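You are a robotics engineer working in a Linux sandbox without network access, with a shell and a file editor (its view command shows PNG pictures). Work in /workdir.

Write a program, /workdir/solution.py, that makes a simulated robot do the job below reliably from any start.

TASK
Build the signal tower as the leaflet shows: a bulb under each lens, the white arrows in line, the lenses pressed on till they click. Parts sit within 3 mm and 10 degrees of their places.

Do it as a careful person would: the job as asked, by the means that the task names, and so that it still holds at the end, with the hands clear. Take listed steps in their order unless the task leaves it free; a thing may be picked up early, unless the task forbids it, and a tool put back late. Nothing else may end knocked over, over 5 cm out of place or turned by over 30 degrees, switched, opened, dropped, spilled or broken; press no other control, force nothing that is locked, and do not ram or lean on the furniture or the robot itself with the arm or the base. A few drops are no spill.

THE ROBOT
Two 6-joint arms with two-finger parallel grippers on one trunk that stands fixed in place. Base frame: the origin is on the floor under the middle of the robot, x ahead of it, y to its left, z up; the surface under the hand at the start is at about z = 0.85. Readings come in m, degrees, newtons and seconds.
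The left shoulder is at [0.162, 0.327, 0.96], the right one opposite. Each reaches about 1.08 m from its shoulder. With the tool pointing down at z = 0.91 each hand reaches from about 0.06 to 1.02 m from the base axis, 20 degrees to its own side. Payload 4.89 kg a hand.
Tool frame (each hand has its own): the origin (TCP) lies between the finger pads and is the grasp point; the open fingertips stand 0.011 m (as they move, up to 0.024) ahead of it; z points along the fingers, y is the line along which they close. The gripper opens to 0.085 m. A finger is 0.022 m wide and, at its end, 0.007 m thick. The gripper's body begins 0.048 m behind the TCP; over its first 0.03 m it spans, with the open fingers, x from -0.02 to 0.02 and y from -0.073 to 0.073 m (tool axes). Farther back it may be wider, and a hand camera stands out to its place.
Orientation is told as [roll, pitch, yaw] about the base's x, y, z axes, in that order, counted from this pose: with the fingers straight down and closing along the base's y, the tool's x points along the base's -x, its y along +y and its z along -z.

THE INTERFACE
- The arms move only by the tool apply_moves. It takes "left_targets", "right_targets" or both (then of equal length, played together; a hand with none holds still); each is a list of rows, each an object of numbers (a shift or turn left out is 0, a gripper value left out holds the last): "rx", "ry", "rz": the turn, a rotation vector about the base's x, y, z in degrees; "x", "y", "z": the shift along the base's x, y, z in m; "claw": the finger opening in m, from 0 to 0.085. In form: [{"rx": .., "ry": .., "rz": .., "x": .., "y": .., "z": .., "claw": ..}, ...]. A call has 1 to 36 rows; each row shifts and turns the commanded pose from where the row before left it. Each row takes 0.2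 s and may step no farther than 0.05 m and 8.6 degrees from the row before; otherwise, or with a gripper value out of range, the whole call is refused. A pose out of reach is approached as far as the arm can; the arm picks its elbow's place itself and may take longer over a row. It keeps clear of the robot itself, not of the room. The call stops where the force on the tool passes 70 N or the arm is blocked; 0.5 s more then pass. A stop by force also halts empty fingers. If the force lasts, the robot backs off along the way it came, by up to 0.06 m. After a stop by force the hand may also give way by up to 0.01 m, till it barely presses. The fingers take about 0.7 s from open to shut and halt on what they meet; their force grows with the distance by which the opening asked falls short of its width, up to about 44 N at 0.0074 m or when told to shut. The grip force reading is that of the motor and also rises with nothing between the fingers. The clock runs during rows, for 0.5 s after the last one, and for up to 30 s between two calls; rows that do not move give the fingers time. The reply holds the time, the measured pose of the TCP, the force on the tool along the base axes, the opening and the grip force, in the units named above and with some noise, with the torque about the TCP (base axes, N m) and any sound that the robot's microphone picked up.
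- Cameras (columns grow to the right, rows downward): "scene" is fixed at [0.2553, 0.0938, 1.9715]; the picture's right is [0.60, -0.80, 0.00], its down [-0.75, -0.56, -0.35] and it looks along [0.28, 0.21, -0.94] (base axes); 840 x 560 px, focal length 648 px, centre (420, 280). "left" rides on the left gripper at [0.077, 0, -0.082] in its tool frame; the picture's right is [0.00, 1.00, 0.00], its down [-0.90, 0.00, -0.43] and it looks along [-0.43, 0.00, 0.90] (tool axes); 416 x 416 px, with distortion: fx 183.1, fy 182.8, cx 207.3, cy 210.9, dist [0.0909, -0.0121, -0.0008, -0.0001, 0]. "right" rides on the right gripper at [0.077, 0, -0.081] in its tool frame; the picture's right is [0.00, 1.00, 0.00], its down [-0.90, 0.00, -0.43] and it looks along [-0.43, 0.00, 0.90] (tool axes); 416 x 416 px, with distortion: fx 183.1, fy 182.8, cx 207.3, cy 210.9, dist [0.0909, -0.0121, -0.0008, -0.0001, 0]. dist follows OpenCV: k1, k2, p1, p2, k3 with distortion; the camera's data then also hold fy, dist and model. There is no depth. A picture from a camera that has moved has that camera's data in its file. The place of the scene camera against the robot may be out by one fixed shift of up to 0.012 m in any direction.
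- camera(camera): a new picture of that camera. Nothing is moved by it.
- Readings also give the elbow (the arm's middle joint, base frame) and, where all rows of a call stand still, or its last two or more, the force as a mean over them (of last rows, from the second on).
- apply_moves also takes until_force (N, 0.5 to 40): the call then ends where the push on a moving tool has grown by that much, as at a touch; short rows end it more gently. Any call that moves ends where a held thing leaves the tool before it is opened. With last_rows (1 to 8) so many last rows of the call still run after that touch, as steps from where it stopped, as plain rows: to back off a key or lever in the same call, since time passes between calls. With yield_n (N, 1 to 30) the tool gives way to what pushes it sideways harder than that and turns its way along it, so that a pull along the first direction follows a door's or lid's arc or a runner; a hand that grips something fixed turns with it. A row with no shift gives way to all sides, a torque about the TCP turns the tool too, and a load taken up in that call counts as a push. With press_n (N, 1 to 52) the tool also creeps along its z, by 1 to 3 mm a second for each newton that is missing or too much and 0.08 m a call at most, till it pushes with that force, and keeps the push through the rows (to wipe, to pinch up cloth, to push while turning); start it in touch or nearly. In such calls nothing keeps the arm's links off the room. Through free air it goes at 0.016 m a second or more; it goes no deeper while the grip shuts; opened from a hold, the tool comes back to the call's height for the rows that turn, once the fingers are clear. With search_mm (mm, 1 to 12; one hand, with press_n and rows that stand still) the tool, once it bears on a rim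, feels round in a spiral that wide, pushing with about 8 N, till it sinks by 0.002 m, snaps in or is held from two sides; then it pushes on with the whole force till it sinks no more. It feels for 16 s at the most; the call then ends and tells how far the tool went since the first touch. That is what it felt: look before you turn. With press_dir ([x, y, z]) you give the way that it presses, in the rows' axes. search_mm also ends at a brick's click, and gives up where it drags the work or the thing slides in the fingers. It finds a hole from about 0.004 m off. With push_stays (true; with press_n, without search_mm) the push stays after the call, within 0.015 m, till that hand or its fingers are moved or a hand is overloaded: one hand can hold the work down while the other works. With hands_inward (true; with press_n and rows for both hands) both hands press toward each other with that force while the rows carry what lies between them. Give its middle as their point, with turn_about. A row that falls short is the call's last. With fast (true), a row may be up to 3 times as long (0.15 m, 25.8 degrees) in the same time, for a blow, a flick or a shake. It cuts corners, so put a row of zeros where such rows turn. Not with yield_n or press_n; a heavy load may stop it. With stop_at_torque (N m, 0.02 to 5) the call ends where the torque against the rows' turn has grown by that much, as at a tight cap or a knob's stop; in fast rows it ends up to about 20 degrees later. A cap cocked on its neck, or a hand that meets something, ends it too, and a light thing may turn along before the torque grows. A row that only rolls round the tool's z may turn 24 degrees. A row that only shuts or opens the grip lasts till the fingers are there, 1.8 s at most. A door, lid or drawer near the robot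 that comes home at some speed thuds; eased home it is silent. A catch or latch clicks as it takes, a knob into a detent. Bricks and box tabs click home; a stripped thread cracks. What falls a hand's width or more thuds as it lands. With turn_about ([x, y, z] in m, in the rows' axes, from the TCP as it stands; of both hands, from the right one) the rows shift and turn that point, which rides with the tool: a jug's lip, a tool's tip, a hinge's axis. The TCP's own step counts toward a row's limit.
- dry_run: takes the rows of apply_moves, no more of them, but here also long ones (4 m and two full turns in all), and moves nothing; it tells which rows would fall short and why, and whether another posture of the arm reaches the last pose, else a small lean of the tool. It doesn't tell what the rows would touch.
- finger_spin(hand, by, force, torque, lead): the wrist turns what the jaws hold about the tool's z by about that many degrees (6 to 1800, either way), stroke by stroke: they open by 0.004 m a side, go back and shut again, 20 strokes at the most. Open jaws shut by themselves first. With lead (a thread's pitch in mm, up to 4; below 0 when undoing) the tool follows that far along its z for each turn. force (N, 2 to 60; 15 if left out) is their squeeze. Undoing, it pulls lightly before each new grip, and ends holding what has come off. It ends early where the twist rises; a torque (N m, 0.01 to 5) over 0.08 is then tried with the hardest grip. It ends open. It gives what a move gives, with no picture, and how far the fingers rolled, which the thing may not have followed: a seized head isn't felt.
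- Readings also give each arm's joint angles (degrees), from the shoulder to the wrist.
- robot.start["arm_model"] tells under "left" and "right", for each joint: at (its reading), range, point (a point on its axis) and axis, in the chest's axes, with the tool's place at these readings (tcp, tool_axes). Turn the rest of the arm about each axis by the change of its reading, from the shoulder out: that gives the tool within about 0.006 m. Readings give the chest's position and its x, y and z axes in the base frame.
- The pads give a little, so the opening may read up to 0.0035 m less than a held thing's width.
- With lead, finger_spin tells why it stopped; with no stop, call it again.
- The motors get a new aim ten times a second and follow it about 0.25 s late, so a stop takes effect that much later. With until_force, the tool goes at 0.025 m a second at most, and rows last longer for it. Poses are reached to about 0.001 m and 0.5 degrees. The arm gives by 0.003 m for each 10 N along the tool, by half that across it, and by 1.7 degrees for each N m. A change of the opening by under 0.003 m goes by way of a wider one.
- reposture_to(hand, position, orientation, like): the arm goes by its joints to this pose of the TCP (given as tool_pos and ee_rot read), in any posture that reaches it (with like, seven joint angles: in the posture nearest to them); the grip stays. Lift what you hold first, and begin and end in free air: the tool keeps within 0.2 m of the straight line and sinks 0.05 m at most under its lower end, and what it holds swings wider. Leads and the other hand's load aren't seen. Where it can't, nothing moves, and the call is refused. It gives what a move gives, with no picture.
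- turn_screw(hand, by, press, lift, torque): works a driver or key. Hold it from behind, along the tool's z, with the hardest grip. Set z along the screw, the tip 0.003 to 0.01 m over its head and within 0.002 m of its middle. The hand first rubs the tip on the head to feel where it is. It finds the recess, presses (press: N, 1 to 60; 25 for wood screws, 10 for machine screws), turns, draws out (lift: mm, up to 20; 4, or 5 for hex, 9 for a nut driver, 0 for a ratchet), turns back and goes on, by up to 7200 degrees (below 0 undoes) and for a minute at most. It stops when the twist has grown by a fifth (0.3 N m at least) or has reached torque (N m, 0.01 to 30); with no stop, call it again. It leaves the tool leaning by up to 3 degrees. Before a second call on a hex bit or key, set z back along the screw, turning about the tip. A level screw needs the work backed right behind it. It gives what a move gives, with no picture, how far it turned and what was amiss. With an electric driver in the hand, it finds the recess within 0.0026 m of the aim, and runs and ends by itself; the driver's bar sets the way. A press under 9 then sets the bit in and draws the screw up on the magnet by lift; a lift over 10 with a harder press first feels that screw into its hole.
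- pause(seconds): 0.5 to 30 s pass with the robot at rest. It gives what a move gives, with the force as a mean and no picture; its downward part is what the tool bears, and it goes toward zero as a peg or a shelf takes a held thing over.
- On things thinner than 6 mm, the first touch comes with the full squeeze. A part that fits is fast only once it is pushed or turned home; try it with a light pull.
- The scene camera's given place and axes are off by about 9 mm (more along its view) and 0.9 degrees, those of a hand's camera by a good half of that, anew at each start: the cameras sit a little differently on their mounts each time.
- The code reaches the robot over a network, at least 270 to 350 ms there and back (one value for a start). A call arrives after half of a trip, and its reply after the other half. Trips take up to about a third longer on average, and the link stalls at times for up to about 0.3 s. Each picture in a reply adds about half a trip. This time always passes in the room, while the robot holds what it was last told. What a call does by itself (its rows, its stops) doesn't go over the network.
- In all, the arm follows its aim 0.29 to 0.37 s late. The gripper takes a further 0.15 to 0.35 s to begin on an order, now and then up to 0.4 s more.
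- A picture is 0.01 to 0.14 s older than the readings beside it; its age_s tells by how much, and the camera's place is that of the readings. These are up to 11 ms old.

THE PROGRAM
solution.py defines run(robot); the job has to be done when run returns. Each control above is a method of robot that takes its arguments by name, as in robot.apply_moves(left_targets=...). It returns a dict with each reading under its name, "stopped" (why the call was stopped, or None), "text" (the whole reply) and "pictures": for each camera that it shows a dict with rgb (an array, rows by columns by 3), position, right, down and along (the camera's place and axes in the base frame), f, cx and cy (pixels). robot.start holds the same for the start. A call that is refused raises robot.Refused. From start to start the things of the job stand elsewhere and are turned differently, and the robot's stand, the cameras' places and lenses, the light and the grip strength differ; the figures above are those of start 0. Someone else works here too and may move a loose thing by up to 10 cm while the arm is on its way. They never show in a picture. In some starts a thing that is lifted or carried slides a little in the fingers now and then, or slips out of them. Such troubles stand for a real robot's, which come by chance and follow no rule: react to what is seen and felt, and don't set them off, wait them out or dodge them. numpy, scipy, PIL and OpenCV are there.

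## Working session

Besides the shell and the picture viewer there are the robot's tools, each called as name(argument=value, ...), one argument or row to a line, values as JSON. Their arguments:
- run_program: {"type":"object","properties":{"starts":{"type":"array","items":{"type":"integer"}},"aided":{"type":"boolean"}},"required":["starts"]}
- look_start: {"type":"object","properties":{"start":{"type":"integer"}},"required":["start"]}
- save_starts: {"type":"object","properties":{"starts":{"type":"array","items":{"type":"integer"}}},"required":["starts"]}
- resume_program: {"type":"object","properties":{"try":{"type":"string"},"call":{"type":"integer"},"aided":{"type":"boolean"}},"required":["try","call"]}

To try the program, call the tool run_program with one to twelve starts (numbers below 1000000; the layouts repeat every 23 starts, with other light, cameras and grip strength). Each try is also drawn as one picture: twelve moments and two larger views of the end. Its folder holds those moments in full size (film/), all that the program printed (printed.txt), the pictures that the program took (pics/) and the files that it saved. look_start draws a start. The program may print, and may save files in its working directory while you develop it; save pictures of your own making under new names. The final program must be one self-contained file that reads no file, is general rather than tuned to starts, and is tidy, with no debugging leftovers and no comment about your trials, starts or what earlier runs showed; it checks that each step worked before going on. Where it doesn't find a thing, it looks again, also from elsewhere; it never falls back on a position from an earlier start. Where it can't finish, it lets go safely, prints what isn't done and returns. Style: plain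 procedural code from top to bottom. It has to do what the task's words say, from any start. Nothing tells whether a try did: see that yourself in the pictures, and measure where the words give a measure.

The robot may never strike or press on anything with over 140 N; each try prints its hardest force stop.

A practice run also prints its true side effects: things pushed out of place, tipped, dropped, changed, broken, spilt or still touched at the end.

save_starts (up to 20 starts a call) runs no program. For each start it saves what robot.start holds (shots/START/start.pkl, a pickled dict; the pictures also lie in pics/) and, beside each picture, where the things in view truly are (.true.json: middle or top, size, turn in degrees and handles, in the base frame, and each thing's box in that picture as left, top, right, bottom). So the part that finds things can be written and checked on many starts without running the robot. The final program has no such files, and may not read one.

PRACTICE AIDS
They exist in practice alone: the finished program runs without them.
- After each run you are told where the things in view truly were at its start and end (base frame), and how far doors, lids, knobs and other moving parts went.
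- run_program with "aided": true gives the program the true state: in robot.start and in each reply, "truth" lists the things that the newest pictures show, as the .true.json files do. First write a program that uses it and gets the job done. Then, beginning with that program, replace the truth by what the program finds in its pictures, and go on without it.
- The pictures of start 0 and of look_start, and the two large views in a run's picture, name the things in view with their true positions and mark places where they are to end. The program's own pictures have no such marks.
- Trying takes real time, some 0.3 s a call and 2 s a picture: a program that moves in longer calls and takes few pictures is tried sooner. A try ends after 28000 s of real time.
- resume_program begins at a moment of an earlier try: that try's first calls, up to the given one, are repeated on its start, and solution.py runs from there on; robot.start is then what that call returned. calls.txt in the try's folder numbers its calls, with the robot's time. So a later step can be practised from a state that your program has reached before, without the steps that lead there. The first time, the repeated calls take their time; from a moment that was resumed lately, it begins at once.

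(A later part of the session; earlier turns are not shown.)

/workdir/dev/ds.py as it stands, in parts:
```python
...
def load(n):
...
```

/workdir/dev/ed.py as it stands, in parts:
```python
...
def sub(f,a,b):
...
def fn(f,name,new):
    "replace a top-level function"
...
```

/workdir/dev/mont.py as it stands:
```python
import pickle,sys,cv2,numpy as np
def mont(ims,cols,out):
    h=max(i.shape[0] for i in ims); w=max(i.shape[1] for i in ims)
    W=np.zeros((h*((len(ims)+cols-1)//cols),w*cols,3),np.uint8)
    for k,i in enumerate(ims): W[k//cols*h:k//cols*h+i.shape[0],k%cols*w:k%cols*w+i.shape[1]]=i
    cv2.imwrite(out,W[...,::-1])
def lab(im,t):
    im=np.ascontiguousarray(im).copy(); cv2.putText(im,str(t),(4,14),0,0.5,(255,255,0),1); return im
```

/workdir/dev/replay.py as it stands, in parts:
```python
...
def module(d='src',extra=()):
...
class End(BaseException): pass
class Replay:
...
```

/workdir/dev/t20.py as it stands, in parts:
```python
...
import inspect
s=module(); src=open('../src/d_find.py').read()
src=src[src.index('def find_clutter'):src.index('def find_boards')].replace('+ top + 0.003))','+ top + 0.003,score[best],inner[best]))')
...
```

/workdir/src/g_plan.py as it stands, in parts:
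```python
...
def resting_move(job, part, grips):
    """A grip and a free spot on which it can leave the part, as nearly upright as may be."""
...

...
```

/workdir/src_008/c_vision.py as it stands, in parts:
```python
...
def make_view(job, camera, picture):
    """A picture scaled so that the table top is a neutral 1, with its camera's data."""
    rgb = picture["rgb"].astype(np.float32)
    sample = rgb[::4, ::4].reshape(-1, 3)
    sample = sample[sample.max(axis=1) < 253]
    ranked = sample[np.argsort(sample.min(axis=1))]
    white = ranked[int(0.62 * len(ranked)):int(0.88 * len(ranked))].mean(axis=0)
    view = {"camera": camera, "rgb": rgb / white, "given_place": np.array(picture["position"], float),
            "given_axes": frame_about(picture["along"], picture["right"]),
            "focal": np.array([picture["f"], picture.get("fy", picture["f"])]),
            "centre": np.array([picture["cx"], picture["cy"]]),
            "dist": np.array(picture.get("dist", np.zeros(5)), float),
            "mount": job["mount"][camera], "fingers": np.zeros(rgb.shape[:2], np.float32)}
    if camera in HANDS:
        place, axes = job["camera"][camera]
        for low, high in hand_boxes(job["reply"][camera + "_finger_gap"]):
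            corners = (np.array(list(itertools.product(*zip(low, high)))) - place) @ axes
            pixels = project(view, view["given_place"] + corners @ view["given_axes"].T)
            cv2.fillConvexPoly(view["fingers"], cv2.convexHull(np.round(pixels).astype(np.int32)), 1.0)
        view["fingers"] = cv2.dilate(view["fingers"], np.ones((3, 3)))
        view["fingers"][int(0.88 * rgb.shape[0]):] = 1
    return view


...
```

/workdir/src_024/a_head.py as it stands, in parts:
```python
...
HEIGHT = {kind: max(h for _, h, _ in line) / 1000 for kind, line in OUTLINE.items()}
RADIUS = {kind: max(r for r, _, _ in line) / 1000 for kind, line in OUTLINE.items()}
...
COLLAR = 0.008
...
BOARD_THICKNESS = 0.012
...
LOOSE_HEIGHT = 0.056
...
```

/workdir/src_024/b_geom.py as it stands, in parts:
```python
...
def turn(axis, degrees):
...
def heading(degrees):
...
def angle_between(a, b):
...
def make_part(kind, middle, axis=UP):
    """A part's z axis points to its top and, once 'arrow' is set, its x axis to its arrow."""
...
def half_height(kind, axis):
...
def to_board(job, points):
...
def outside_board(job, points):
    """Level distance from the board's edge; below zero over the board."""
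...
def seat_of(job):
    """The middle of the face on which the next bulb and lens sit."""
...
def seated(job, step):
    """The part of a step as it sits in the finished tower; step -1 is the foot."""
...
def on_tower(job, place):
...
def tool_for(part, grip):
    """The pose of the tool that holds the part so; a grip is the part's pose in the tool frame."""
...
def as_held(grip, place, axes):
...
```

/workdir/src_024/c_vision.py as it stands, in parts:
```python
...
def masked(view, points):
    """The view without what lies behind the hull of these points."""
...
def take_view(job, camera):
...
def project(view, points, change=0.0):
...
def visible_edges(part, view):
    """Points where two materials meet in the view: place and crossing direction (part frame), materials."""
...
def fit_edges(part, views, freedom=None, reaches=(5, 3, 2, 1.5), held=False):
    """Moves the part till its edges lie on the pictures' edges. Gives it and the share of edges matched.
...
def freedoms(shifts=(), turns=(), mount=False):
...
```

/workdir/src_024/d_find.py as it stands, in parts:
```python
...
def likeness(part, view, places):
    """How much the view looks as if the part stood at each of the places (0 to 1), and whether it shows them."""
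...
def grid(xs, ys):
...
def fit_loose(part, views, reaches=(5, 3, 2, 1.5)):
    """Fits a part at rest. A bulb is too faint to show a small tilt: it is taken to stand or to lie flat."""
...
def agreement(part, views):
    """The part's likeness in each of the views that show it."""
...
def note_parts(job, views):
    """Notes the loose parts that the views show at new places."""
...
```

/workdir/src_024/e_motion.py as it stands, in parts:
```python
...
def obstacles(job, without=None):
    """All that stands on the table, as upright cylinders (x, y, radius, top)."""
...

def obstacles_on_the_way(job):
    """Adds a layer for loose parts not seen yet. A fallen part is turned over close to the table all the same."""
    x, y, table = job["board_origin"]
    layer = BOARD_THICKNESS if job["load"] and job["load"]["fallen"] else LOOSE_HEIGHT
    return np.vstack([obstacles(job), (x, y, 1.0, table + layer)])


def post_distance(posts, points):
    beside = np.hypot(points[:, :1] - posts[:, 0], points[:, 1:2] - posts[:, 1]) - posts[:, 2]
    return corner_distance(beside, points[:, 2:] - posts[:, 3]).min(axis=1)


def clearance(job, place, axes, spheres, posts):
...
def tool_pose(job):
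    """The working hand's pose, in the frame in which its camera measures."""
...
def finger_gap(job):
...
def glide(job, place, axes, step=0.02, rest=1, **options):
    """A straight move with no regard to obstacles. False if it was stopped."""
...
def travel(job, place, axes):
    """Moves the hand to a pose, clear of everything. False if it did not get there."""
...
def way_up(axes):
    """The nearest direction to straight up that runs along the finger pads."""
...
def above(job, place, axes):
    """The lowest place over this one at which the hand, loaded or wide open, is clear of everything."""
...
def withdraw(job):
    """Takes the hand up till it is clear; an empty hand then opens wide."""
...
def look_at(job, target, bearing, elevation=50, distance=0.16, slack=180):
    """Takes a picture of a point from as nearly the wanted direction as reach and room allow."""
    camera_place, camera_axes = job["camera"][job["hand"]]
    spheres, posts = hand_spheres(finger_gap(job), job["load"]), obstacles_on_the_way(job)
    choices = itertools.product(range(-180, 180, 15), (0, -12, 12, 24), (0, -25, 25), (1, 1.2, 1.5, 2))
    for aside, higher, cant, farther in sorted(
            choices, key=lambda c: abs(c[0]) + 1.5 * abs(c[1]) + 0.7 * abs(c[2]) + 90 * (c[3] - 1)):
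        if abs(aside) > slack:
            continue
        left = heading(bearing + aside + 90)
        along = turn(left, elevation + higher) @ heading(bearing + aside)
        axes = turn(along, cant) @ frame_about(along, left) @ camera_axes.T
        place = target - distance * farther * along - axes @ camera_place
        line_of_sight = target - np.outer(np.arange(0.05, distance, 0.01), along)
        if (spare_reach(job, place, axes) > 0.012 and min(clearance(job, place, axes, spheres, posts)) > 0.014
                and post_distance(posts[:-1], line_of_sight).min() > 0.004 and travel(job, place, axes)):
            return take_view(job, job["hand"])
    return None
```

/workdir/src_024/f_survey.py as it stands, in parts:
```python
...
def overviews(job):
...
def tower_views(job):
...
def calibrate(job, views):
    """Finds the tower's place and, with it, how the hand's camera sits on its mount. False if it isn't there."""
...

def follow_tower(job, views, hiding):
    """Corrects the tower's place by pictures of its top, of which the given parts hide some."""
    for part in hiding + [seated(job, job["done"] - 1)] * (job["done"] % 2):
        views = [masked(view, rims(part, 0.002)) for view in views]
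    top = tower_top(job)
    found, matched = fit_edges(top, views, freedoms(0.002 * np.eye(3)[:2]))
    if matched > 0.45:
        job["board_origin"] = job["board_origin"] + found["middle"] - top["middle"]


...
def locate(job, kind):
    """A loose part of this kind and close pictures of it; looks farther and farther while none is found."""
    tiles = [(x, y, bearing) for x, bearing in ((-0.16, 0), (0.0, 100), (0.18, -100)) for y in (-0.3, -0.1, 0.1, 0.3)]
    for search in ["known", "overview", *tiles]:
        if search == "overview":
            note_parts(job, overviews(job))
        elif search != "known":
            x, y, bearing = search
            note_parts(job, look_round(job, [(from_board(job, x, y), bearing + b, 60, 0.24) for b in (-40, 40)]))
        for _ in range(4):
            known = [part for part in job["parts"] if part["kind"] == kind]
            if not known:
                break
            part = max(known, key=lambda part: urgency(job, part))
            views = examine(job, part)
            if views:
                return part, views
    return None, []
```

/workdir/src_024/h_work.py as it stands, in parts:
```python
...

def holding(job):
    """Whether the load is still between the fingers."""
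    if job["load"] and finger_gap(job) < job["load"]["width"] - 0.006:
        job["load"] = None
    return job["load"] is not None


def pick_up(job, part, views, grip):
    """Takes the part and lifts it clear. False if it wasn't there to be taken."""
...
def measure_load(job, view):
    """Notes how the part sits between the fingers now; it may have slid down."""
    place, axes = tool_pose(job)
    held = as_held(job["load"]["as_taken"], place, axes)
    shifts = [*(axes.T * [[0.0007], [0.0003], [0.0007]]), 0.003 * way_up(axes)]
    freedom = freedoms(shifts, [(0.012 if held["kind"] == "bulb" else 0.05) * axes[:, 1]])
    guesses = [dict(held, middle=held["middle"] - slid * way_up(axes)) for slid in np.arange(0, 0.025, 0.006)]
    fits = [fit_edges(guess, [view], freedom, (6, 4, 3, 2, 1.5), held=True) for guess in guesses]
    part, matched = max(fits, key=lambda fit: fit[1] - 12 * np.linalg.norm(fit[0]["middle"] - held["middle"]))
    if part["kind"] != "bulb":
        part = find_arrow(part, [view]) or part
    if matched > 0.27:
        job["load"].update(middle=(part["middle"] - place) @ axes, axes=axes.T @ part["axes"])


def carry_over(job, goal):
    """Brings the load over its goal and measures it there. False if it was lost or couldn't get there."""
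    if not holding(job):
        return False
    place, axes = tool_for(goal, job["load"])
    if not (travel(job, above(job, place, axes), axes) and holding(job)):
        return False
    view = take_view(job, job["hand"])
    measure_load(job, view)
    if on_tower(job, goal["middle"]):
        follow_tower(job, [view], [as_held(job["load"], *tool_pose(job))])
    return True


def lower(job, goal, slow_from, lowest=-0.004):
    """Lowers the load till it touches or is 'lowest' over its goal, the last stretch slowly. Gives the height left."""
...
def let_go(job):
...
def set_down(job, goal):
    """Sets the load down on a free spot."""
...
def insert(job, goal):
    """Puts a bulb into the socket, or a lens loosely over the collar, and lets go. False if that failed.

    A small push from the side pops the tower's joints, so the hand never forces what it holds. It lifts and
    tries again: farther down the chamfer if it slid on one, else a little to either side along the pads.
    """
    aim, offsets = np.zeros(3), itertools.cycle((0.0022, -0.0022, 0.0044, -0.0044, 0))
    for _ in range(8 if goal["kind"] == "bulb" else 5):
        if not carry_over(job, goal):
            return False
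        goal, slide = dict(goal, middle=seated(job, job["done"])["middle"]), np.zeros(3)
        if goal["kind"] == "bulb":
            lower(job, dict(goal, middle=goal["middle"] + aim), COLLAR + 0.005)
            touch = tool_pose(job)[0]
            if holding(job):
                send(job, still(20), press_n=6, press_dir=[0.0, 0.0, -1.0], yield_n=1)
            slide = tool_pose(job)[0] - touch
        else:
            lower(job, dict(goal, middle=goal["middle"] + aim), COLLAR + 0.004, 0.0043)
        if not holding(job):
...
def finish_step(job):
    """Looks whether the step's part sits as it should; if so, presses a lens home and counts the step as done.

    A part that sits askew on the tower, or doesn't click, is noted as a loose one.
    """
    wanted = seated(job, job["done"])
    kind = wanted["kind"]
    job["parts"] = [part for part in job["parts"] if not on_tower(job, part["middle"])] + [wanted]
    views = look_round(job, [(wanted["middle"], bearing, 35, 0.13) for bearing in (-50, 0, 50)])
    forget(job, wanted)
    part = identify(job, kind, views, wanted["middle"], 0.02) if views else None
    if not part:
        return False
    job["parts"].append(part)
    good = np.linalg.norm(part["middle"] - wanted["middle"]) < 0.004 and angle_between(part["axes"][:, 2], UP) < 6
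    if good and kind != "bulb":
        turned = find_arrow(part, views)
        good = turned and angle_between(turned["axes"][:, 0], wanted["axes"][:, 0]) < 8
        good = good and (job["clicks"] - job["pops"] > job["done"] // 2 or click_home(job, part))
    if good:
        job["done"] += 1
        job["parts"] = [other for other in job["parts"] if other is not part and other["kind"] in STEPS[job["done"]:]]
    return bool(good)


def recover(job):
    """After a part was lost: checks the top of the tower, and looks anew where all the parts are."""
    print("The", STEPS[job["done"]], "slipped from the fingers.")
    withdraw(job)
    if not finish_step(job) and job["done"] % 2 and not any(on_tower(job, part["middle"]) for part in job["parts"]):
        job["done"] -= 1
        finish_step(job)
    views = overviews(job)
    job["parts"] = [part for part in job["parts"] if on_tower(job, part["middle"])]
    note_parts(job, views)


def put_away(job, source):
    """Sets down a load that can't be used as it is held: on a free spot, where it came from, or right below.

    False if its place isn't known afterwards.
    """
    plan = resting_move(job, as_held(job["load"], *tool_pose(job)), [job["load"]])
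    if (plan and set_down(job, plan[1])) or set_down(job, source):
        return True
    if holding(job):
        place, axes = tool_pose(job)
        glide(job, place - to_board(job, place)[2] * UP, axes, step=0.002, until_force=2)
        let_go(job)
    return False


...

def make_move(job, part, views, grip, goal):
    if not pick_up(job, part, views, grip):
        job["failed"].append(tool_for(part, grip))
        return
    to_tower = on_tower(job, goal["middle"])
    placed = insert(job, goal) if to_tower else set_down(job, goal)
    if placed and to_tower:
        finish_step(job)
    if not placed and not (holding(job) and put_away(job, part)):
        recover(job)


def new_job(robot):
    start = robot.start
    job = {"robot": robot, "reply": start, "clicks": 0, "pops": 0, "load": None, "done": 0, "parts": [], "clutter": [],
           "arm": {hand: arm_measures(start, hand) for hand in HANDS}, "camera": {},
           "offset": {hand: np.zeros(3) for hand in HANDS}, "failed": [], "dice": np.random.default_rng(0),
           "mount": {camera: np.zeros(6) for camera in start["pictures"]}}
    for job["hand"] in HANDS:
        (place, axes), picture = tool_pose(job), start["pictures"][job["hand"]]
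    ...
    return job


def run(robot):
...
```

```bash
cd /workdir/dev && cat > x9.py <<'E'
from replay import *
import copy
s=module('src_024'); pm=s.measure_load; pi=s.identify; data=[]; idn=[]
def cp(job): return copy.deepcopy({k:x for k,x in job.items() if k not in('robot','views')})
def hook(job,view):
    data.append((cp(job),copy.deepcopy(view),None)); return pm(job,view)
def hook2(job,kind,views,near,radius):
    if s.on_tower(job,near): idn.append((cp(job),kind,copy.deepcopy(views),near,radius))
    r=pi(job,kind,views,near,radius)
    if job['reply']['time']>330: raise End()
    return r
s.measure_load=hook; s.identify=hook2
try: s.run(Replay('024_start136'))
except End as e: print(e)
pickle.dump(data,open('snap/load_024_start136.pkl','wb')); pickle.dump(idn,open('snap/ident_136.pkl','wb'))
print(len(data),len(idn))
E
OMP_NUM_THREADS=1 python3 x9.py
cat > t29.py <<'E'
from replay import *
s=module()
def draw(v,p,col,im):
    pts=s.visible_edges(p,v)[0]; px=s.project(v,p['middle']+pts@p['axes'].T)
    for q in px: cv2.circle(im,tuple(np.round((q+.5)*3).astype(int)),1,col,-1)
def big(v): return cv2.resize(np.clip(v['rgb']**.6*220,0,255).astype(np.uint8),None,fx=3,fy=3,interpolation=cv2.INTER_CUBIC)
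ims=[]
for n,(job,view,truth) in enumerate(pickle.load(open('snap/load_024_start136.pkl','rb'))):
    place,axes=s.tool_pose(job); part=s.as_held(job['load']['as_taken'],place,axes)
    shifts=[*(axes.T*[[0.0007],[0.0003],[0.0007]]),0.003*s.way_up(axes)]
    fr=s.freedoms(shifts,[(0.012 if part['kind']=='bulb' else 0.05)*axes[:,1]])
    res=[]
    for sl in (-0.006,0,0.006,0.012,0.018):
        p,m=s.fit_edges(dict(part,middle=part['middle']-sl*s.way_up(axes)),[view],fr,(6,4,3,2,1.5),held=True)
        res.append((m,((p['middle']-place)@axes)[2]*1000))
    print(n,part['kind'],' '.join('%.2f/%.1f'%tuple(r) for r in res))
    if n in(5,9,10): ims.append(big(view)[500:1100,370:870])
job,kind,views,near,radius=pickle.load(open('snap/ident_136.pkl','rb'))[-1]
cv2.imwrite('../v/a.png',np.vstack([np.hstack(ims),np.hstack([big(v)[300:900,370:870] for v in views])])[...,::-1])
E
OMP_NUM_THREADS=1 python3 t29.py
```

```text
12 2
0 bulb 0.66/22.5 0.67/23.3 0.70/23.8 0.44/39.0 0.43/39.8
1 green 0.30/7.1 0.64/9.4 0.64/9.4 0.19/20.4 0.15/26.9
2 green 0.30/5.7 0.60/9.4 0.63/9.5 0.26/20.9 0.09/26.3
3 green 0.32/7.6 0.64/9.4 0.64/9.4 0.27/20.2 0.13/26.1
4 green 0.30/6.7 0.62/9.3 0.62/9.4 0.24/20.4 0.11/27.4
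5 green 0.30/6.0 0.63/9.1 0.46/12.4 0.21/19.8 0.10/29.3
6 green 0.77/8.8 0.77/8.9 0.76/8.9 0.27/19.7 0.24/22.5
7 green 0.63/3.9 0.65/3.9 0.20/14.3 0.11/21.5 0.19/28.6
8 green 0.60/3.5 0.23/10.2 0.26/13.3 0.09/20.7 0.14/28.3
9 green 0.59/3.8 0.24/10.9 0.24/13.9 0.11/20.6 0.12/27.6
10 green 0.60/3.6 0.23/10.8 0.22/14.1 0.10/20.4 0.15/28.1
11 green 0.60/3.7 0.22/11.1 0.27/13.8 0.10/20.6 0.11/28.2
```

View /workdir/v/a.png

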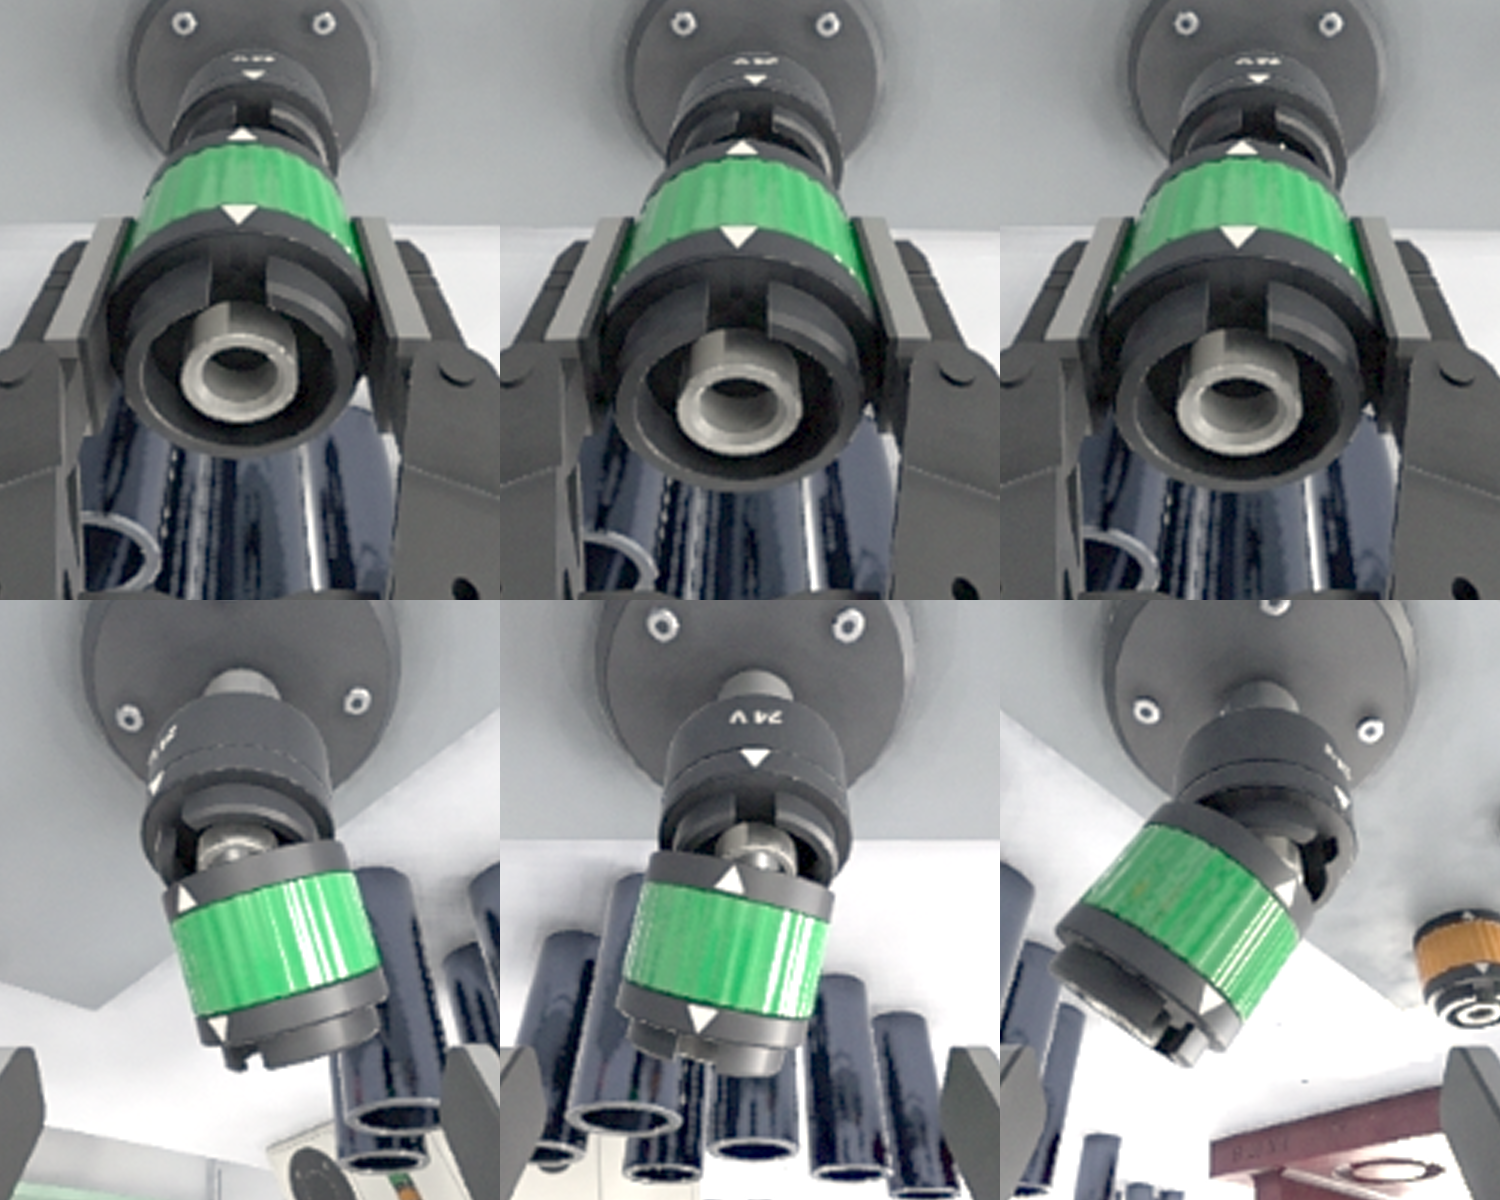

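```bash
cd /workdir/dev && cat > t30.py <<'E'
from replay import *
s=module()
E={}
for f in sorted(glob.glob('snap/load_01[567]*.pkl')):
  for n,(job,view,truth) in enumerate(pickle.load(open(f,'rb'))):
    place,axes=s.tool_pose(job); part=s.as_held(job['load'],place,axes)
    c=[t for t in truth if t['name'].startswith(part['kind'])]
    if not c: continue
    t=min(c,key=lambda t:np.linalg.norm(t['centre']-part['middle']))
    shifts=[*(axes.T*[[0.0007],[0.0003],[0.0007]]),0.003*s.way_up(axes)]
    fr=s.freedoms(shifts,[(0.012 if part['kind']=='bulb' else 0.05)*axes[:,1]])
    res=[]
    for sl in np.arange(-0.012,0.025,0.006):
        p,m=s.fit_edges(dict(part,middle=part['middle']-sl*s.way_up(axes)),[view],fr,(6,4,3,2,1.5),held=True)
        res.append((m,(p['middle']-t['centre'])[2]*1000,m-12*np.linalg.norm(p['middle']-part['middle'])))
    res=np.array(res); bs=[k+res[k:,2].argmax() for k in (0,1,2)]
    E.setdefault(part['kind']=='bulb',[]).append([res[b,1] for b in bs]+[res[bs[0],0]])
    if max(abs(res[b,1]) for b in bs)>2.5 or res[bs[0],0]<0.42: print(f[10:-4],n,part['kind'],bs,' '.join('%.2f/%.1f'%tuple(r[:2]) for r in res))
for k,v in E.items(): v=np.array(v); print(k,len(v),v.mean(0),v.std(0),np.percentile(v[:,3],[0,2,10,50])*100)
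E
OMP_NUM_THREADS=1 python3 t30.py
cat > t31.py <<'E'
from replay import *
s=module()
job,kind,views,near,radius=pickle.load(open('snap/ident_136.pkl','rb'))[-1]
UP=s.UP
steps=np.arange(-radius,radius,0.002)
spots0=(s.grid(steps,steps)+[near[0],near[1],s.seat_of(job)[2]]).reshape(-1,3)
for tilt in (0,17,30,35):
  for rise in (0,.008,.016,.024):
    g=[]
    for d in range(0,360,60) if tilt else [0]:
        axis=s.turn(s.heading(d),tilt)@UP
        places=spots0+(rise+s.half_height(kind,axis))*UP
        guess=s.make_part(kind,places.mean(0),axis); total=sum(s.likeness(guess,v,places)[0] for v in views)
        g.append((total.max(),s.make_part(kind,places[total.argmax()],axis)))
    t,guess=max(g,key=lambda x:x[0])
    for reaches in ((3,2,2,1.5),(6,4,3,2,1.5)):
        p,m=s.fit_loose(guess,views,reaches)
        print(tilt,rise,'%.2f'%(t/3),len(reaches),'m%.2f'%m,np.array(s.agreement(p,views))*100,(p['middle']-near)*1000,'%.0f'%s.angle_between(p['axes'][:,2],UP))
E
OMP_NUM_THREADS=1 python3 t31.py
```

```text
015_start14 2 bulb [np.int64(4), np.int64(4), np.int64(4)] 0.49/7.8 0.52/4.3 0.61/1.2 0.74/-2.0 0.81/-5.3 0.39/-18.0 0.31/-23.4
015_start14 4 bulb [np.int64(1), np.int64(1), np.int64(2)] 0.18/17.9 0.55/-1.5 0.53/-2.6 0.53/-3.7 0.54/-4.8 0.31/-17.4 0.33/-19.2
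015_start14 6 bulb [np.int64(4), np.int64(4), np.int64(4)] 0.15/15.0 0.38/1.8 0.40/-0.1 0.42/-1.9 0.46/-3.7 0.17/-21.4 0.25/-24.1
015_start17 5 bulb [np.int64(1), np.int64(1), np.int64(2)] 0.10/10.1 0.35/0.9 0.34/0.6 0.17/-7.7 0.12/-10.5 0.29/-17.4 0.22/-22.7
015_start17 6 bulb [np.int64(1), np.int64(1), np.int64(2)] 0.08/15.9 0.35/1.0 0.35/0.8 0.25/-7.5 0.14/-11.2 0.31/-15.3 0.20/-22.5
015_start17 7 bulb [np.int64(2), np.int64(2), np.int64(2)] 0.10/14.9 0.34/0.3 0.35/0.1 0.20/-8.3 0.16/-11.5 0.24/-18.6 0.21/-24.1
015_start2 4 bulb [np.int64(2), np.int64(2), np.int64(2)] 0.10/10.3 0.31/0.5 0.36/0.2 0.14/-9.1 0.19/-15.2 0.23/-22.7 0.23/-23.3
015_start5 3 bulb [np.int64(2), np.int64(2), np.int64(2)] 0.25/3.1 0.38/0.2 0.41/-0.1 0.16/-7.2 0.18/-15.9 0.30/-23.3 0.31/-24.3
015_start5 4 bulb [np.int64(2), np.int64(2), np.int64(2)] 0.08/15.6 0.39/1.1 0.39/0.8 0.19/-6.7 0.29/-15.9 0.28/-17.0 0.37/-24.9
015_start8 0 bulb [np.int64(3), np.int64(3), np.int64(3)] 0.35/6.9 0.35/3.8 0.42/0.6 0.55/-2.5 0.57/-5.6 0.12/-20.3 0.36/-22.7
016_start12 4 bulb [np.int64(1), np.int64(1), np.int64(3)] 0.19/15.0 0.50/3.4 0.39/3.3 0.49/2.2 0.20/-16.0 0.21/-16.8 0.21/-17.6
016_start22 3 bulb [np.int64(1), np.int64(1), np.int64(2)] 0.11/10.3 0.40/0.1 0.39/0.1 0.14/-4.3 0.27/-18.0 0.27/-18.4 0.16/-28.2
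016_start26 5 bulb [np.int64(3), np.int64(3), np.int64(3)] 0.21/12.9 0.36/2.5 0.34/2.0 0.41/-2.6 0.23/-17.0 0.22/-18.0 0.19/-23.0
016_start37 2 bulb [np.int64(1), np.int64(1), np.int64(2)] 0.12/11.0 0.38/0.8 0.37/0.8 0.15/-3.4 0.36/-16.5 0.36/-16.7 0.27/-20.6
016_start37 5 bulb [np.int64(2), np.int64(2), np.int64(2)] 0.09/15.5 0.35/1.2 0.36/1.0 0.37/0.5 0.32/-14.2 0.31/-15.1 0.28/-23.5
016_start4 5 bulb [np.int64(1), np.int64(1), np.int64(2)] 0.12/12.1 0.41/2.0 0.40/1.6 0.13/-6.1 0.32/-15.5 0.34/-16.5 0.31/-24.1
017_start22 2 bulb [np.int64(2), np.int64(2), np.int64(2)] 0.08/14.3 0.40/-0.3 0.41/-0.6 0.10/-8.3 0.32/-17.3 0.28/-18.4 0.36/-26.9
017_start22 4 bulb [np.int64(2), np.int64(2), np.int64(2)] 0.07/13.7 0.36/-0.1 0.38/-0.4 0.38/-0.8 0.28/-17.7 0.29/-18.8 0.27/-19.9
017_start31 2 bulb [np.int64(3), np.int64(3), np.int64(3)] 0.15/6.5 0.15/5.7 0.55/-2.9 0.56/-3.5 0.36/-19.4 0.38/-20.7 0.33/-21.5
017_start32 0 bulb [np.int64(1), np.int64(1), np.int64(2)] 0.08/10.2 0.39/1.0 0.38/0.8 0.28/-13.3 0.28/-14.0 0.16/-21.2 0.19/-22.7
017_start32 2 bulb [np.int64(2), np.int64(2), np.int64(2)] 0.04/11.6 0.34/2.3 0.35/1.8 0.11/-5.7 0.31/-14.0 0.31/-15.0 0.24/-23.0
017_start32 7 bulb [np.int64(1), np.int64(1), np.int64(3)] 0.06/9.3 0.40/1.2 0.38/0.8 0.39/0.4 0.14/-9.2 0.30/-20.2 0.30/-21.3
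017_start32 9 bulb [np.int64(2), np.int64(2), np.int64(2)] 0.10/13.6 0.13/8.4 0.25/-1.4 0.17/-8.3 0.17/-9.0 0.07/-17.4 0.06/-25.3
017_start39 6 bulb [np.int64(2), np.int64(2), np.int64(2)] 0.16/12.0 0.16/5.1 0.66/-2.5 0.64/-3.0 0.28/-15.0 0.33/-16.2 0.30/-22.5
017_start42 0 bulb [np.int64(2), np.int64(2), np.int64(2)] 0.07/8.6 0.37/-0.6 0.39/-0.9 0.16/-7.2 0.29/-17.3 0.32/-18.4 0.25/-27.6
017_start42 2 bulb [np.int64(2), np.int64(2), np.int64(2)] 0.07/9.9 0.40/0.6 0.40/0.3 0.19/-6.5 0.29/-19.1 0.30/-20.5 0.29/-21.6
017_start42 5 bulb [np.int64(2), np.int64(2), np.int64(2)] 0.22/11.5 0.41/-0.3 0.41/-0.3 0.10/-9.6 0.09/-9.8 0.09/-22.1 0.09/-22.3
017_start42 8 red [np.int64(1), np.int64(1), np.int64(2)] 0.04/11.4 0.91/-0.6 0.70/-2.7 0.10/-4.4 0.01/-16.2 0.04/-24.7 0.22/-31.3
True 121 [-0.2 -0.2 -0.3  0.5] [1.2 1.2 1.2 0.1] [25.5 34.7 39.6 51. ]
False 128 [0.4 0.4 0.3 0.7] [0.7 0.7 0.8 0.1] [51.8 53.5 57.3 63.9]
0 0 0.26 4 m0.16 [21.6 25.4 42.5] [17.9 -2.3  0.4] 6
0 0 0.26 5 m0.14 [19.8 24.  43.6] [15.6 -1.5 -0.9] 6
0 0.008 0.42 4 m0.12 [45.5 38.6 46.5] [ 17.8 -17.6   8.3] 2
0 0.008 0.42 5 m0.14 [47.6 41.8 50.2] [ 15.4 -16.9   7.1] 5
0 0.016 0.43 4 m0.12 [35.6 47.2 48.1] [  5.3 -16.1  16.8] 3
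0 0.016 0.43 5 m0.13 [34.  47.4 46.4] [  4.7 -15.4  17.6] 4
0 0.024 0.34 4 m0.13 [33.8 47.4 20.3] [-4.2 -3.1 24.2] 3
0 0.024 0.34 5 m0.13 [34.4 47.8 19.5] [-4.2 -2.7 24.2] 3
17 0 0.50 4 m0.13 [47.8 41.5 56.7] [19.1 -6.9  5.1] 16
17 0 0.50 5 m0.18 [51.2 42.9 62.5] [17.8 -6.1  2.6] 22
17 0.008 0.45 4 m0.10 [31.8 44.5 52.9] [  1.9 -15.1  14.9] 19
17 0.008 0.45 5 m0.12 [32.5 44.7 50.7] [  1.1 -15.3  15.8] 17
17 0.016 0.35 4 m0.12 [10.7 44.6 50. ] [  1.8 -19.7  22. ] 17
17 0.016 0.35 5 m0.12 [11.  44.9 49.2] [  1.7 -19.2  22.4] 15
17 0.024 0.30 4 m0.12 [35.3 47.   7.6] [-0.6  1.9 30.4] 16
17 0.024 0.30 5 m0.12 [32.4 45.9  7.3] [ 0.9  1.  31.6] 16
30 0 0.47 4 m0.14 [34.5 40.6 59.7] [  6.2 -15.5   8.7] 31
30 0 0.47 5 m0.16 [35.3 40.8 62.5] [  7.5 -11.7   8.7] 31
30 0.008 0.37 4 m0.09 [12.7 34.2 51.5] [ -1.4 -21.1  16.6] 31
30 0.008 0.37 5 m0.11 [11.  34.5 52.1] [ -1.9 -19.2  17.4] 33
30 0.016 0.28 4 m0.11 [14.9 44.  24.8] [ -4.7 -15.7  25. ] 29
30 0.016 0.28 5 m0.11 [16.6 43.2 25.6] [ -3.7 -15.3  24.7] 29
30 0.024 0.28 4 m0.13 [35.9 31.7  9.7] [ 3.  12.6 33.7] 31
30 0.024 0.28 5 m0.13 [39.9 33.8  7.4] [ 4.2 14.2 31.7] 25
35 0 0.45 4 m0.13 [30.4 38.8 57.2] [  2.9 -16.7  10.4] 33
35 0 0.45 5 m0.14 [31.2 37.4 58.2] [  2.2 -14.6  11.1] 34
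35 0.008 0.35 4 m0.11 [11.  32.3 50.8] [ -3.3 -21.3  17.2] 33
35 0.008 0.35 5 m0.10 [11.  34.  51.9] [ -2.3 -19.5  17.4] 34
35 0.016 0.26 4 m0.10 [13.  39.1 17. ] [ -7.3 -15.7  26.2] 36
35 0.016 0.26 5 m0.12 [13.5 40.6 22.2] [ -5.7 -17.3  26.2] 35
35 0.024 0.27 4 m0.10 [32.7 29.5 11. ] [ 3.6 14.5 34.4] 36
35 0.024 0.27 5 m0.13 [30.2 27.9 12. ] [ 3.3 15.  34.8] 37
```

```bash
cd /workdir/dev && sed -i 's/steps=np.arange(-radius,radius,0.002)/steps=np.arange(-.04,.04,0.002)/; s/for rise in (0,.008,.016,.024)/for rise in (-.008,0,.008)/' t31.py && OMP_NUM_THREADS=1 python3 t31.py
```

```text
0 -0.008 0.30 4 m0.13 [35.6 30.3 49.6] [37.3 -7.4 -6.8] 3
0 -0.008 0.30 5 m0.13 [34.9 31.1 49.4] [36.6 -7.4 -6.8] 5
0 0 0.41 4 m0.13 [42.2 37.1 37.9] [ 36.5 -10.9   1.9] 2
0 0 0.41 5 m0.14 [43.2 37.6 39.2] [ 35.2 -11.    2.7] 3
0 0.008 0.43 4 m0.12 [43.2 37.1 42.5] [ 23.3 -18.3   7.5] 1
0 0.008 0.43 5 m0.13 [44.  37.6 40.9] [ 22.7 -19.2   7.3] 3
17 -0.008 0.48 4 m0.15 [40.4 42.8 46.5] [ 31.2 -12.1  -2.7] 18
17 -0.008 0.48 5 m0.19 [44.9 49.4 50.3] [ 27.  -13.1  -4.5] 23
17 0 0.50 4 m0.13 [42.2 39.3 52.6] [19.2 -6.9  7. ] 17
17 0 0.50 5 m0.17 [50.6 41.6 59. ] [19.1 -6.5  3.5] 18
17 0.008 0.45 4 m0.10 [31.8 44.5 52.9] [  1.9 -15.1  14.9] 19
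17 0.008 0.45 5 m0.12 [32.5 44.7 50.7] [  1.1 -15.3  15.8] 17
30 -0.008 0.54 4 m0.24 [48.3 39.3 63.6] [17.9 -6.1 -0. ] 35
30 -0.008 0.54 5 m0.50 [55.7 45.4 71.7] [16.5 -5.5 -2.2] 35
30 0 0.47 4 m0.14 [34.5 40.6 59.7] [  6.2 -15.5   8.7] 31
30 0 0.47 5 m0.16 [35.3 40.8 62.5] [  7.5 -11.7   8.7] 31
30 0.008 0.37 4 m0.09 [12.7 34.2 51.5] [ -1.4 -21.1  16.6] 31
30 0.008 0.37 5 m0.11 [11.  34.5 52.1] [ -1.9 -19.2  17.4] 33
35 -0.008 0.53 4 m0.17 [40.1 40.8 62.5] [18.7 -6.9  2.1] 32
35 -0.008 0.53 5 m0.20 [42.8 43.5 65.2] [19.6 -6.9 -1.6] 37
35 0 0.45 4 m0.13 [30.4 38.8 57.2] [  2.9 -16.7  10.4] 33
35 0 0.45 5 m0.14 [31.2 37.4 58.2] [  2.2 -14.6  11.1] 34
35 0.008 0.35 4 m0.11 [11.  32.3 50.8] [ -3.3 -21.3  17.2] 33
35 0.008 0.35 5 m0.10 [11.  34.  51.9] [ -2.3 -19.5  17.4] 34
```

```bash
cd /workdir/dev && python3 - <<'E'
from ed import *
# 1 no follow_tower
fn('src/f_survey.py','follow_tower','')
fn('src/h_work.py','carry_over','''
def carry_over(job, goal):
    """Brings the load over its goal and measures it there. False if it was lost or couldn't get there."""
    if not holding(job):
        return False
    place, axes = tool_for(goal, job["load"])
    if not (travel(job, above(job, place, axes), axes) and holding(job)):
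        return False
    measure_load(job, take_view(job, job["hand"]))
    return True
''')
fn('src/h_work.py','holding','''
def holding(job):
    """Whether the load is still between the fingers."""
    if job["load"] and finger_gap(job) < job["load"]["width"] - 0.006:
        print("The", job["load"]["kind"], "slipped from the fingers.")
        job.update(load=None, missing=True)
    return job["load"] is not None
''')
sub('src/h_work.py','it may have slid down."""','it may have slid."""')
sub('src/h_work.py','np.arange(0, 0.025, 0.006)]','np.arange(-0.012, 0.025, 0.006)]')
sub('src/h_work.py','''        goal, slide = dict(goal, middle=seated(job, job["done"])["middle"]), np.zeros(3)
''','''        slide = np.zeros(3)
''')
sub('src/h_work.py','''    part = identify(job, kind, views, wanted["middle"], 0.02) if views else None
    if not part:
        return False
''','''    part = identify(job, kind, views, wanted["middle"], 0.026) if views else None
    job["missing"] = part is None
    if not part:
        return False
''')
fn('src/h_work.py','recover','''
def recover(job):
    """After a mishap: checks the tower's top, its place and its bulb, and looks anew where all the parts are."""
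    withdraw(job)
    finish_step(job)
    if job["missing"]:
        calibrate(job, tower_views(job))
        if job["done"] % 2:
            job["done"] -= 1
            finish_step(job)
    views = overviews(job)
    job["parts"] = [part for part in job["parts"] if on_tower(job, part["middle"])]
    note_parts(job, views)
''')
fn('src/h_work.py','put_away','''
def put_away(job, source):
    """Sets down a load that can't be used as it is held: on a free spot, where it came from, or right below."""
    plan = resting_move(job, as_held(job["load"], *tool_pose(job)), [job["load"]])
    if not (plan and set_down(job, plan[1])) and not set_down(job, source) and holding(job):
        place, axes = tool_pose(job)
        glide(job, place - to_board(job, place)[2] * UP, axes, step=0.002, until_force=2)
        let_go(job)
''')
fn('src/h_work.py','make_move','''
def make_move(job, part, views, grip, goal):
    if not pick_up(job, part, views, grip):
        job["failed"].append(tool_for(part, grip))
    elif not (insert(job, goal) and finish_step(job) if on_tower(job, goal["middle"]) else set_down(job, goal)):
        if holding(job):
            put_away(job, part)
        recover(job)
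''')
sub('src/h_work.py','''"camera": {},
''','''"camera": {}, "missing": False,
''')
sub('src/f_survey.py','''            if views:
                return part, views
''','''            if views:
                job["missing"] = False
                return part, views
''')
fn('src/e_motion.py','obstacles_on_the_way','''
def obstacles_on_the_way(job):
    """Adds room for parts not seen yet: a layer over the table, and a post on the tower while one is missing.

    A fallen part is turned over close to the table all the same.
    """
    x, y, table = job["board_origin"]
    posts = [(x, y, 1.0, table + (BOARD_THICKNESS if job["load"] and job["load"]["fallen"] else LOOSE_HEIGHT))]
    if job["missing"]:
        posts.append((x, y, 0.045, seat_of(job)[2] + LOOSE_HEIGHT))
    return np.vstack([obstacles(job), posts])
''')
sub('src/e_motion.py','post_distance(posts[:-1], line_of_sight)','post_distance(obstacles(job), line_of_sight)')
fn('src/d_find.py','identify','''
def ways_to_rest(job, kind, near, radius):
    """The spots near a place on which a part could rest, and the ways its axis could point.

    On the tower a lens may also hang aslant on the bulb, with its rim below the seat.
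    """
    steps = np.arange(-radius, radius, 0.001 if kind == "bulb" else 0.002)
    spots = (grid(steps, steps) + [near[0], near[1], job["board_origin"][2]]).reshape(-1, 3)
    if on_tower(job, near):
        tilts, rises = ([90], (0, COLLAR)) if kind == "bulb" else ([17, 35], (-0.011, -0.005, 0, COLLAR))
        spots = np.vstack([spots + (to_board(job, seat_of(job))[2] + rise) * UP for rise in rises])
    else:
        tilts, beyond = [90] if kind == "bulb" else [17, 90, 163, 180], outside_board(job, spots)
        on_flange = np.linalg.norm(to_board(job, spots), axis=1) < RADIUS["foot"]
        spots = np.vstack([spots[beyond > -0.006], spots[beyond < 0.006] + BOARD_THICKNESS * UP,
                           spots[on_flange] + 2 * BOARD_THICKNESS * UP])
    counts = {17: 6, 35: 12, 90: 12, 163: 6, 180: 1}
    return spots, [UP] + [turn(heading(360 * k / counts[tilt]), tilt) @ UP for tilt in tilts for k in range(counts[tilt])]


def identify(job, kind, views, near, radius):
    """The part that best explains the views near a place, whichever way up it rests; None if there is none."""
    spots, axes = ways_to_rest(job, kind, near, radius)
    guesses = []
    for axis in axes:
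        places = spots + half_height(kind, axis) * UP
        guess = make_part(kind, places.mean(axis=0), axis)
        total = sum(likeness(guess, view, places)[0] for view in views)
        guesses.append((total.max(), make_part(kind, places[total.argmax()], axis)))
    guesses = [guess for _, guess in sorted(guesses, key=lambda guess: -guess[0])[:4]]
    if kind != "bulb" and on_tower(job, near):
        guesses += [fit_loose(guess, views, (6, 5, 4))[0] for guess in guesses[:2]]
    elif kind != "bulb":
        guesses.append(make_part(kind, guesses[0]["middle"], -guesses[0]["axes"][:, 2]))
    best, best_score = None, 0.0
    for guess in guesses:
        part, matched = fit_loose(guess, views, (3, 2, 2, 1.5))
        scores = agreement(part, views)
        if scores and max(scores) > 0.55 and matched > 0.3 and np.mean(scores) + matched > best_score:
            best, best_score = dict(part, score=np.mean(scores)), np.mean(scores) + matched
    return best
''')
sub('src/d_find.py','''    counts = {17: 6, 35: 12, 90: 12, 163: 6, 180: 1}
    return spots, [UP] + [turn(heading(360 * k / counts[tilt]), tilt) @ UP for tilt in tilts for k in range(counts[tilt])]
''','''    spacing = {17: 60, 35: 30, 90: 30, 163: 60, 180: 360}
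    return spots, [UP] + [turn(heading(degrees), tilt) @ UP
                          for tilt in tilts for degrees in range(0, 360, spacing[tilt])]
''')
E
cat > t32.py <<'E'
from replay import *
import time
s=module()
for job,kind,views,near,radius in pickle.load(open('snap/ident_136.pkl','rb')):
    t=time.time(); p=s.identify(job,kind,views,near,0.026)
    print(kind,p and ((p['middle']-near)*1000,s.angle_between(p['axes'][:,2],s.UP),p['score']),time.time()-t)
E
OMP_NUM_THREADS=1 python3 t32.py; grep -n "masked\|rims(" ../src/*.py
```

```text
bulb (array([ 0.2,  0.7, -1.4]), np.float64(0.00011459347208369784), np.float32(0.87491816)) 0.2185356616973877
green (array([16.5, -5.6, -2.2]), np.float64(35.300310508383276), np.float32(0.5741941)) 1.0413413047790527
../src/b_geom.py:43:def rims(part, margin=0.0):
../src/c_vision.py:25:            view = masked(view, view["given_place"] + corners @ view["given_axes"].T)
../src/c_vision.py:31:def masked(view, points):
../src/e_motion.py:68:        spheres += [(*point, 0) for point in rims(load)]
```

```bash
cd /workdir/dev && python3 - <<'E'
from ed import *
fn('src/b_geom.py','rims','''
def rims(part):
    """Points round both ends of the part."""
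    kind = part["kind"]
    points = [RADIUS[kind] * heading(degrees) + side * HEIGHT[kind] / 2 * UP
              for degrees in range(0, 360, 30) for side in (-1, 1)]
    return part["middle"] + np.array(points) @ part["axes"].T
''')
fn('src/c_vision.py','masked','')
sub('src/c_vision.py','''            view = masked(view, view["given_place"] + corners @ view["given_axes"].T)
''','''            pixels = project(view, view["given_place"] + corners @ view["given_axes"].T)
            cv2.fillConvexPoly(view["hidden"], cv2.convexHull(np.round(pixels).astype(np.int32)), 1.0)
''')
E
cat > fault.py <<'E'


# ======== dev only: lets one lens go beside the tower's axis, to practise the recovery
_insert=insert; _did=[]
def insert(job,goal):
    rng=np.random.default_rng(int(abs(job['robot'].start['pictures']['scene']['position'][0])*1e5))
    which=rng.choice(['green','green','orange','red'])
    if goal['kind']!=which or _did: return _insert(job,goal)
    _did.append(1)
    if not carry_over(job,goal): return False
    off=rng.uniform(.004,.010)*heading(rng.uniform(0,360)); print('FAULT',which,np.round(off*1000,1))
    lower(job,dict(goal,middle=goal['middle']+off),0.018,0.014)
    job['parts'].append(dict(goal,arrow=False)); let_go(job); return True
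E
cd .. && dev/build.sh dev/trace.py dev/fault.py && cp -r src src_025
```

```text
1675 solution.py
```

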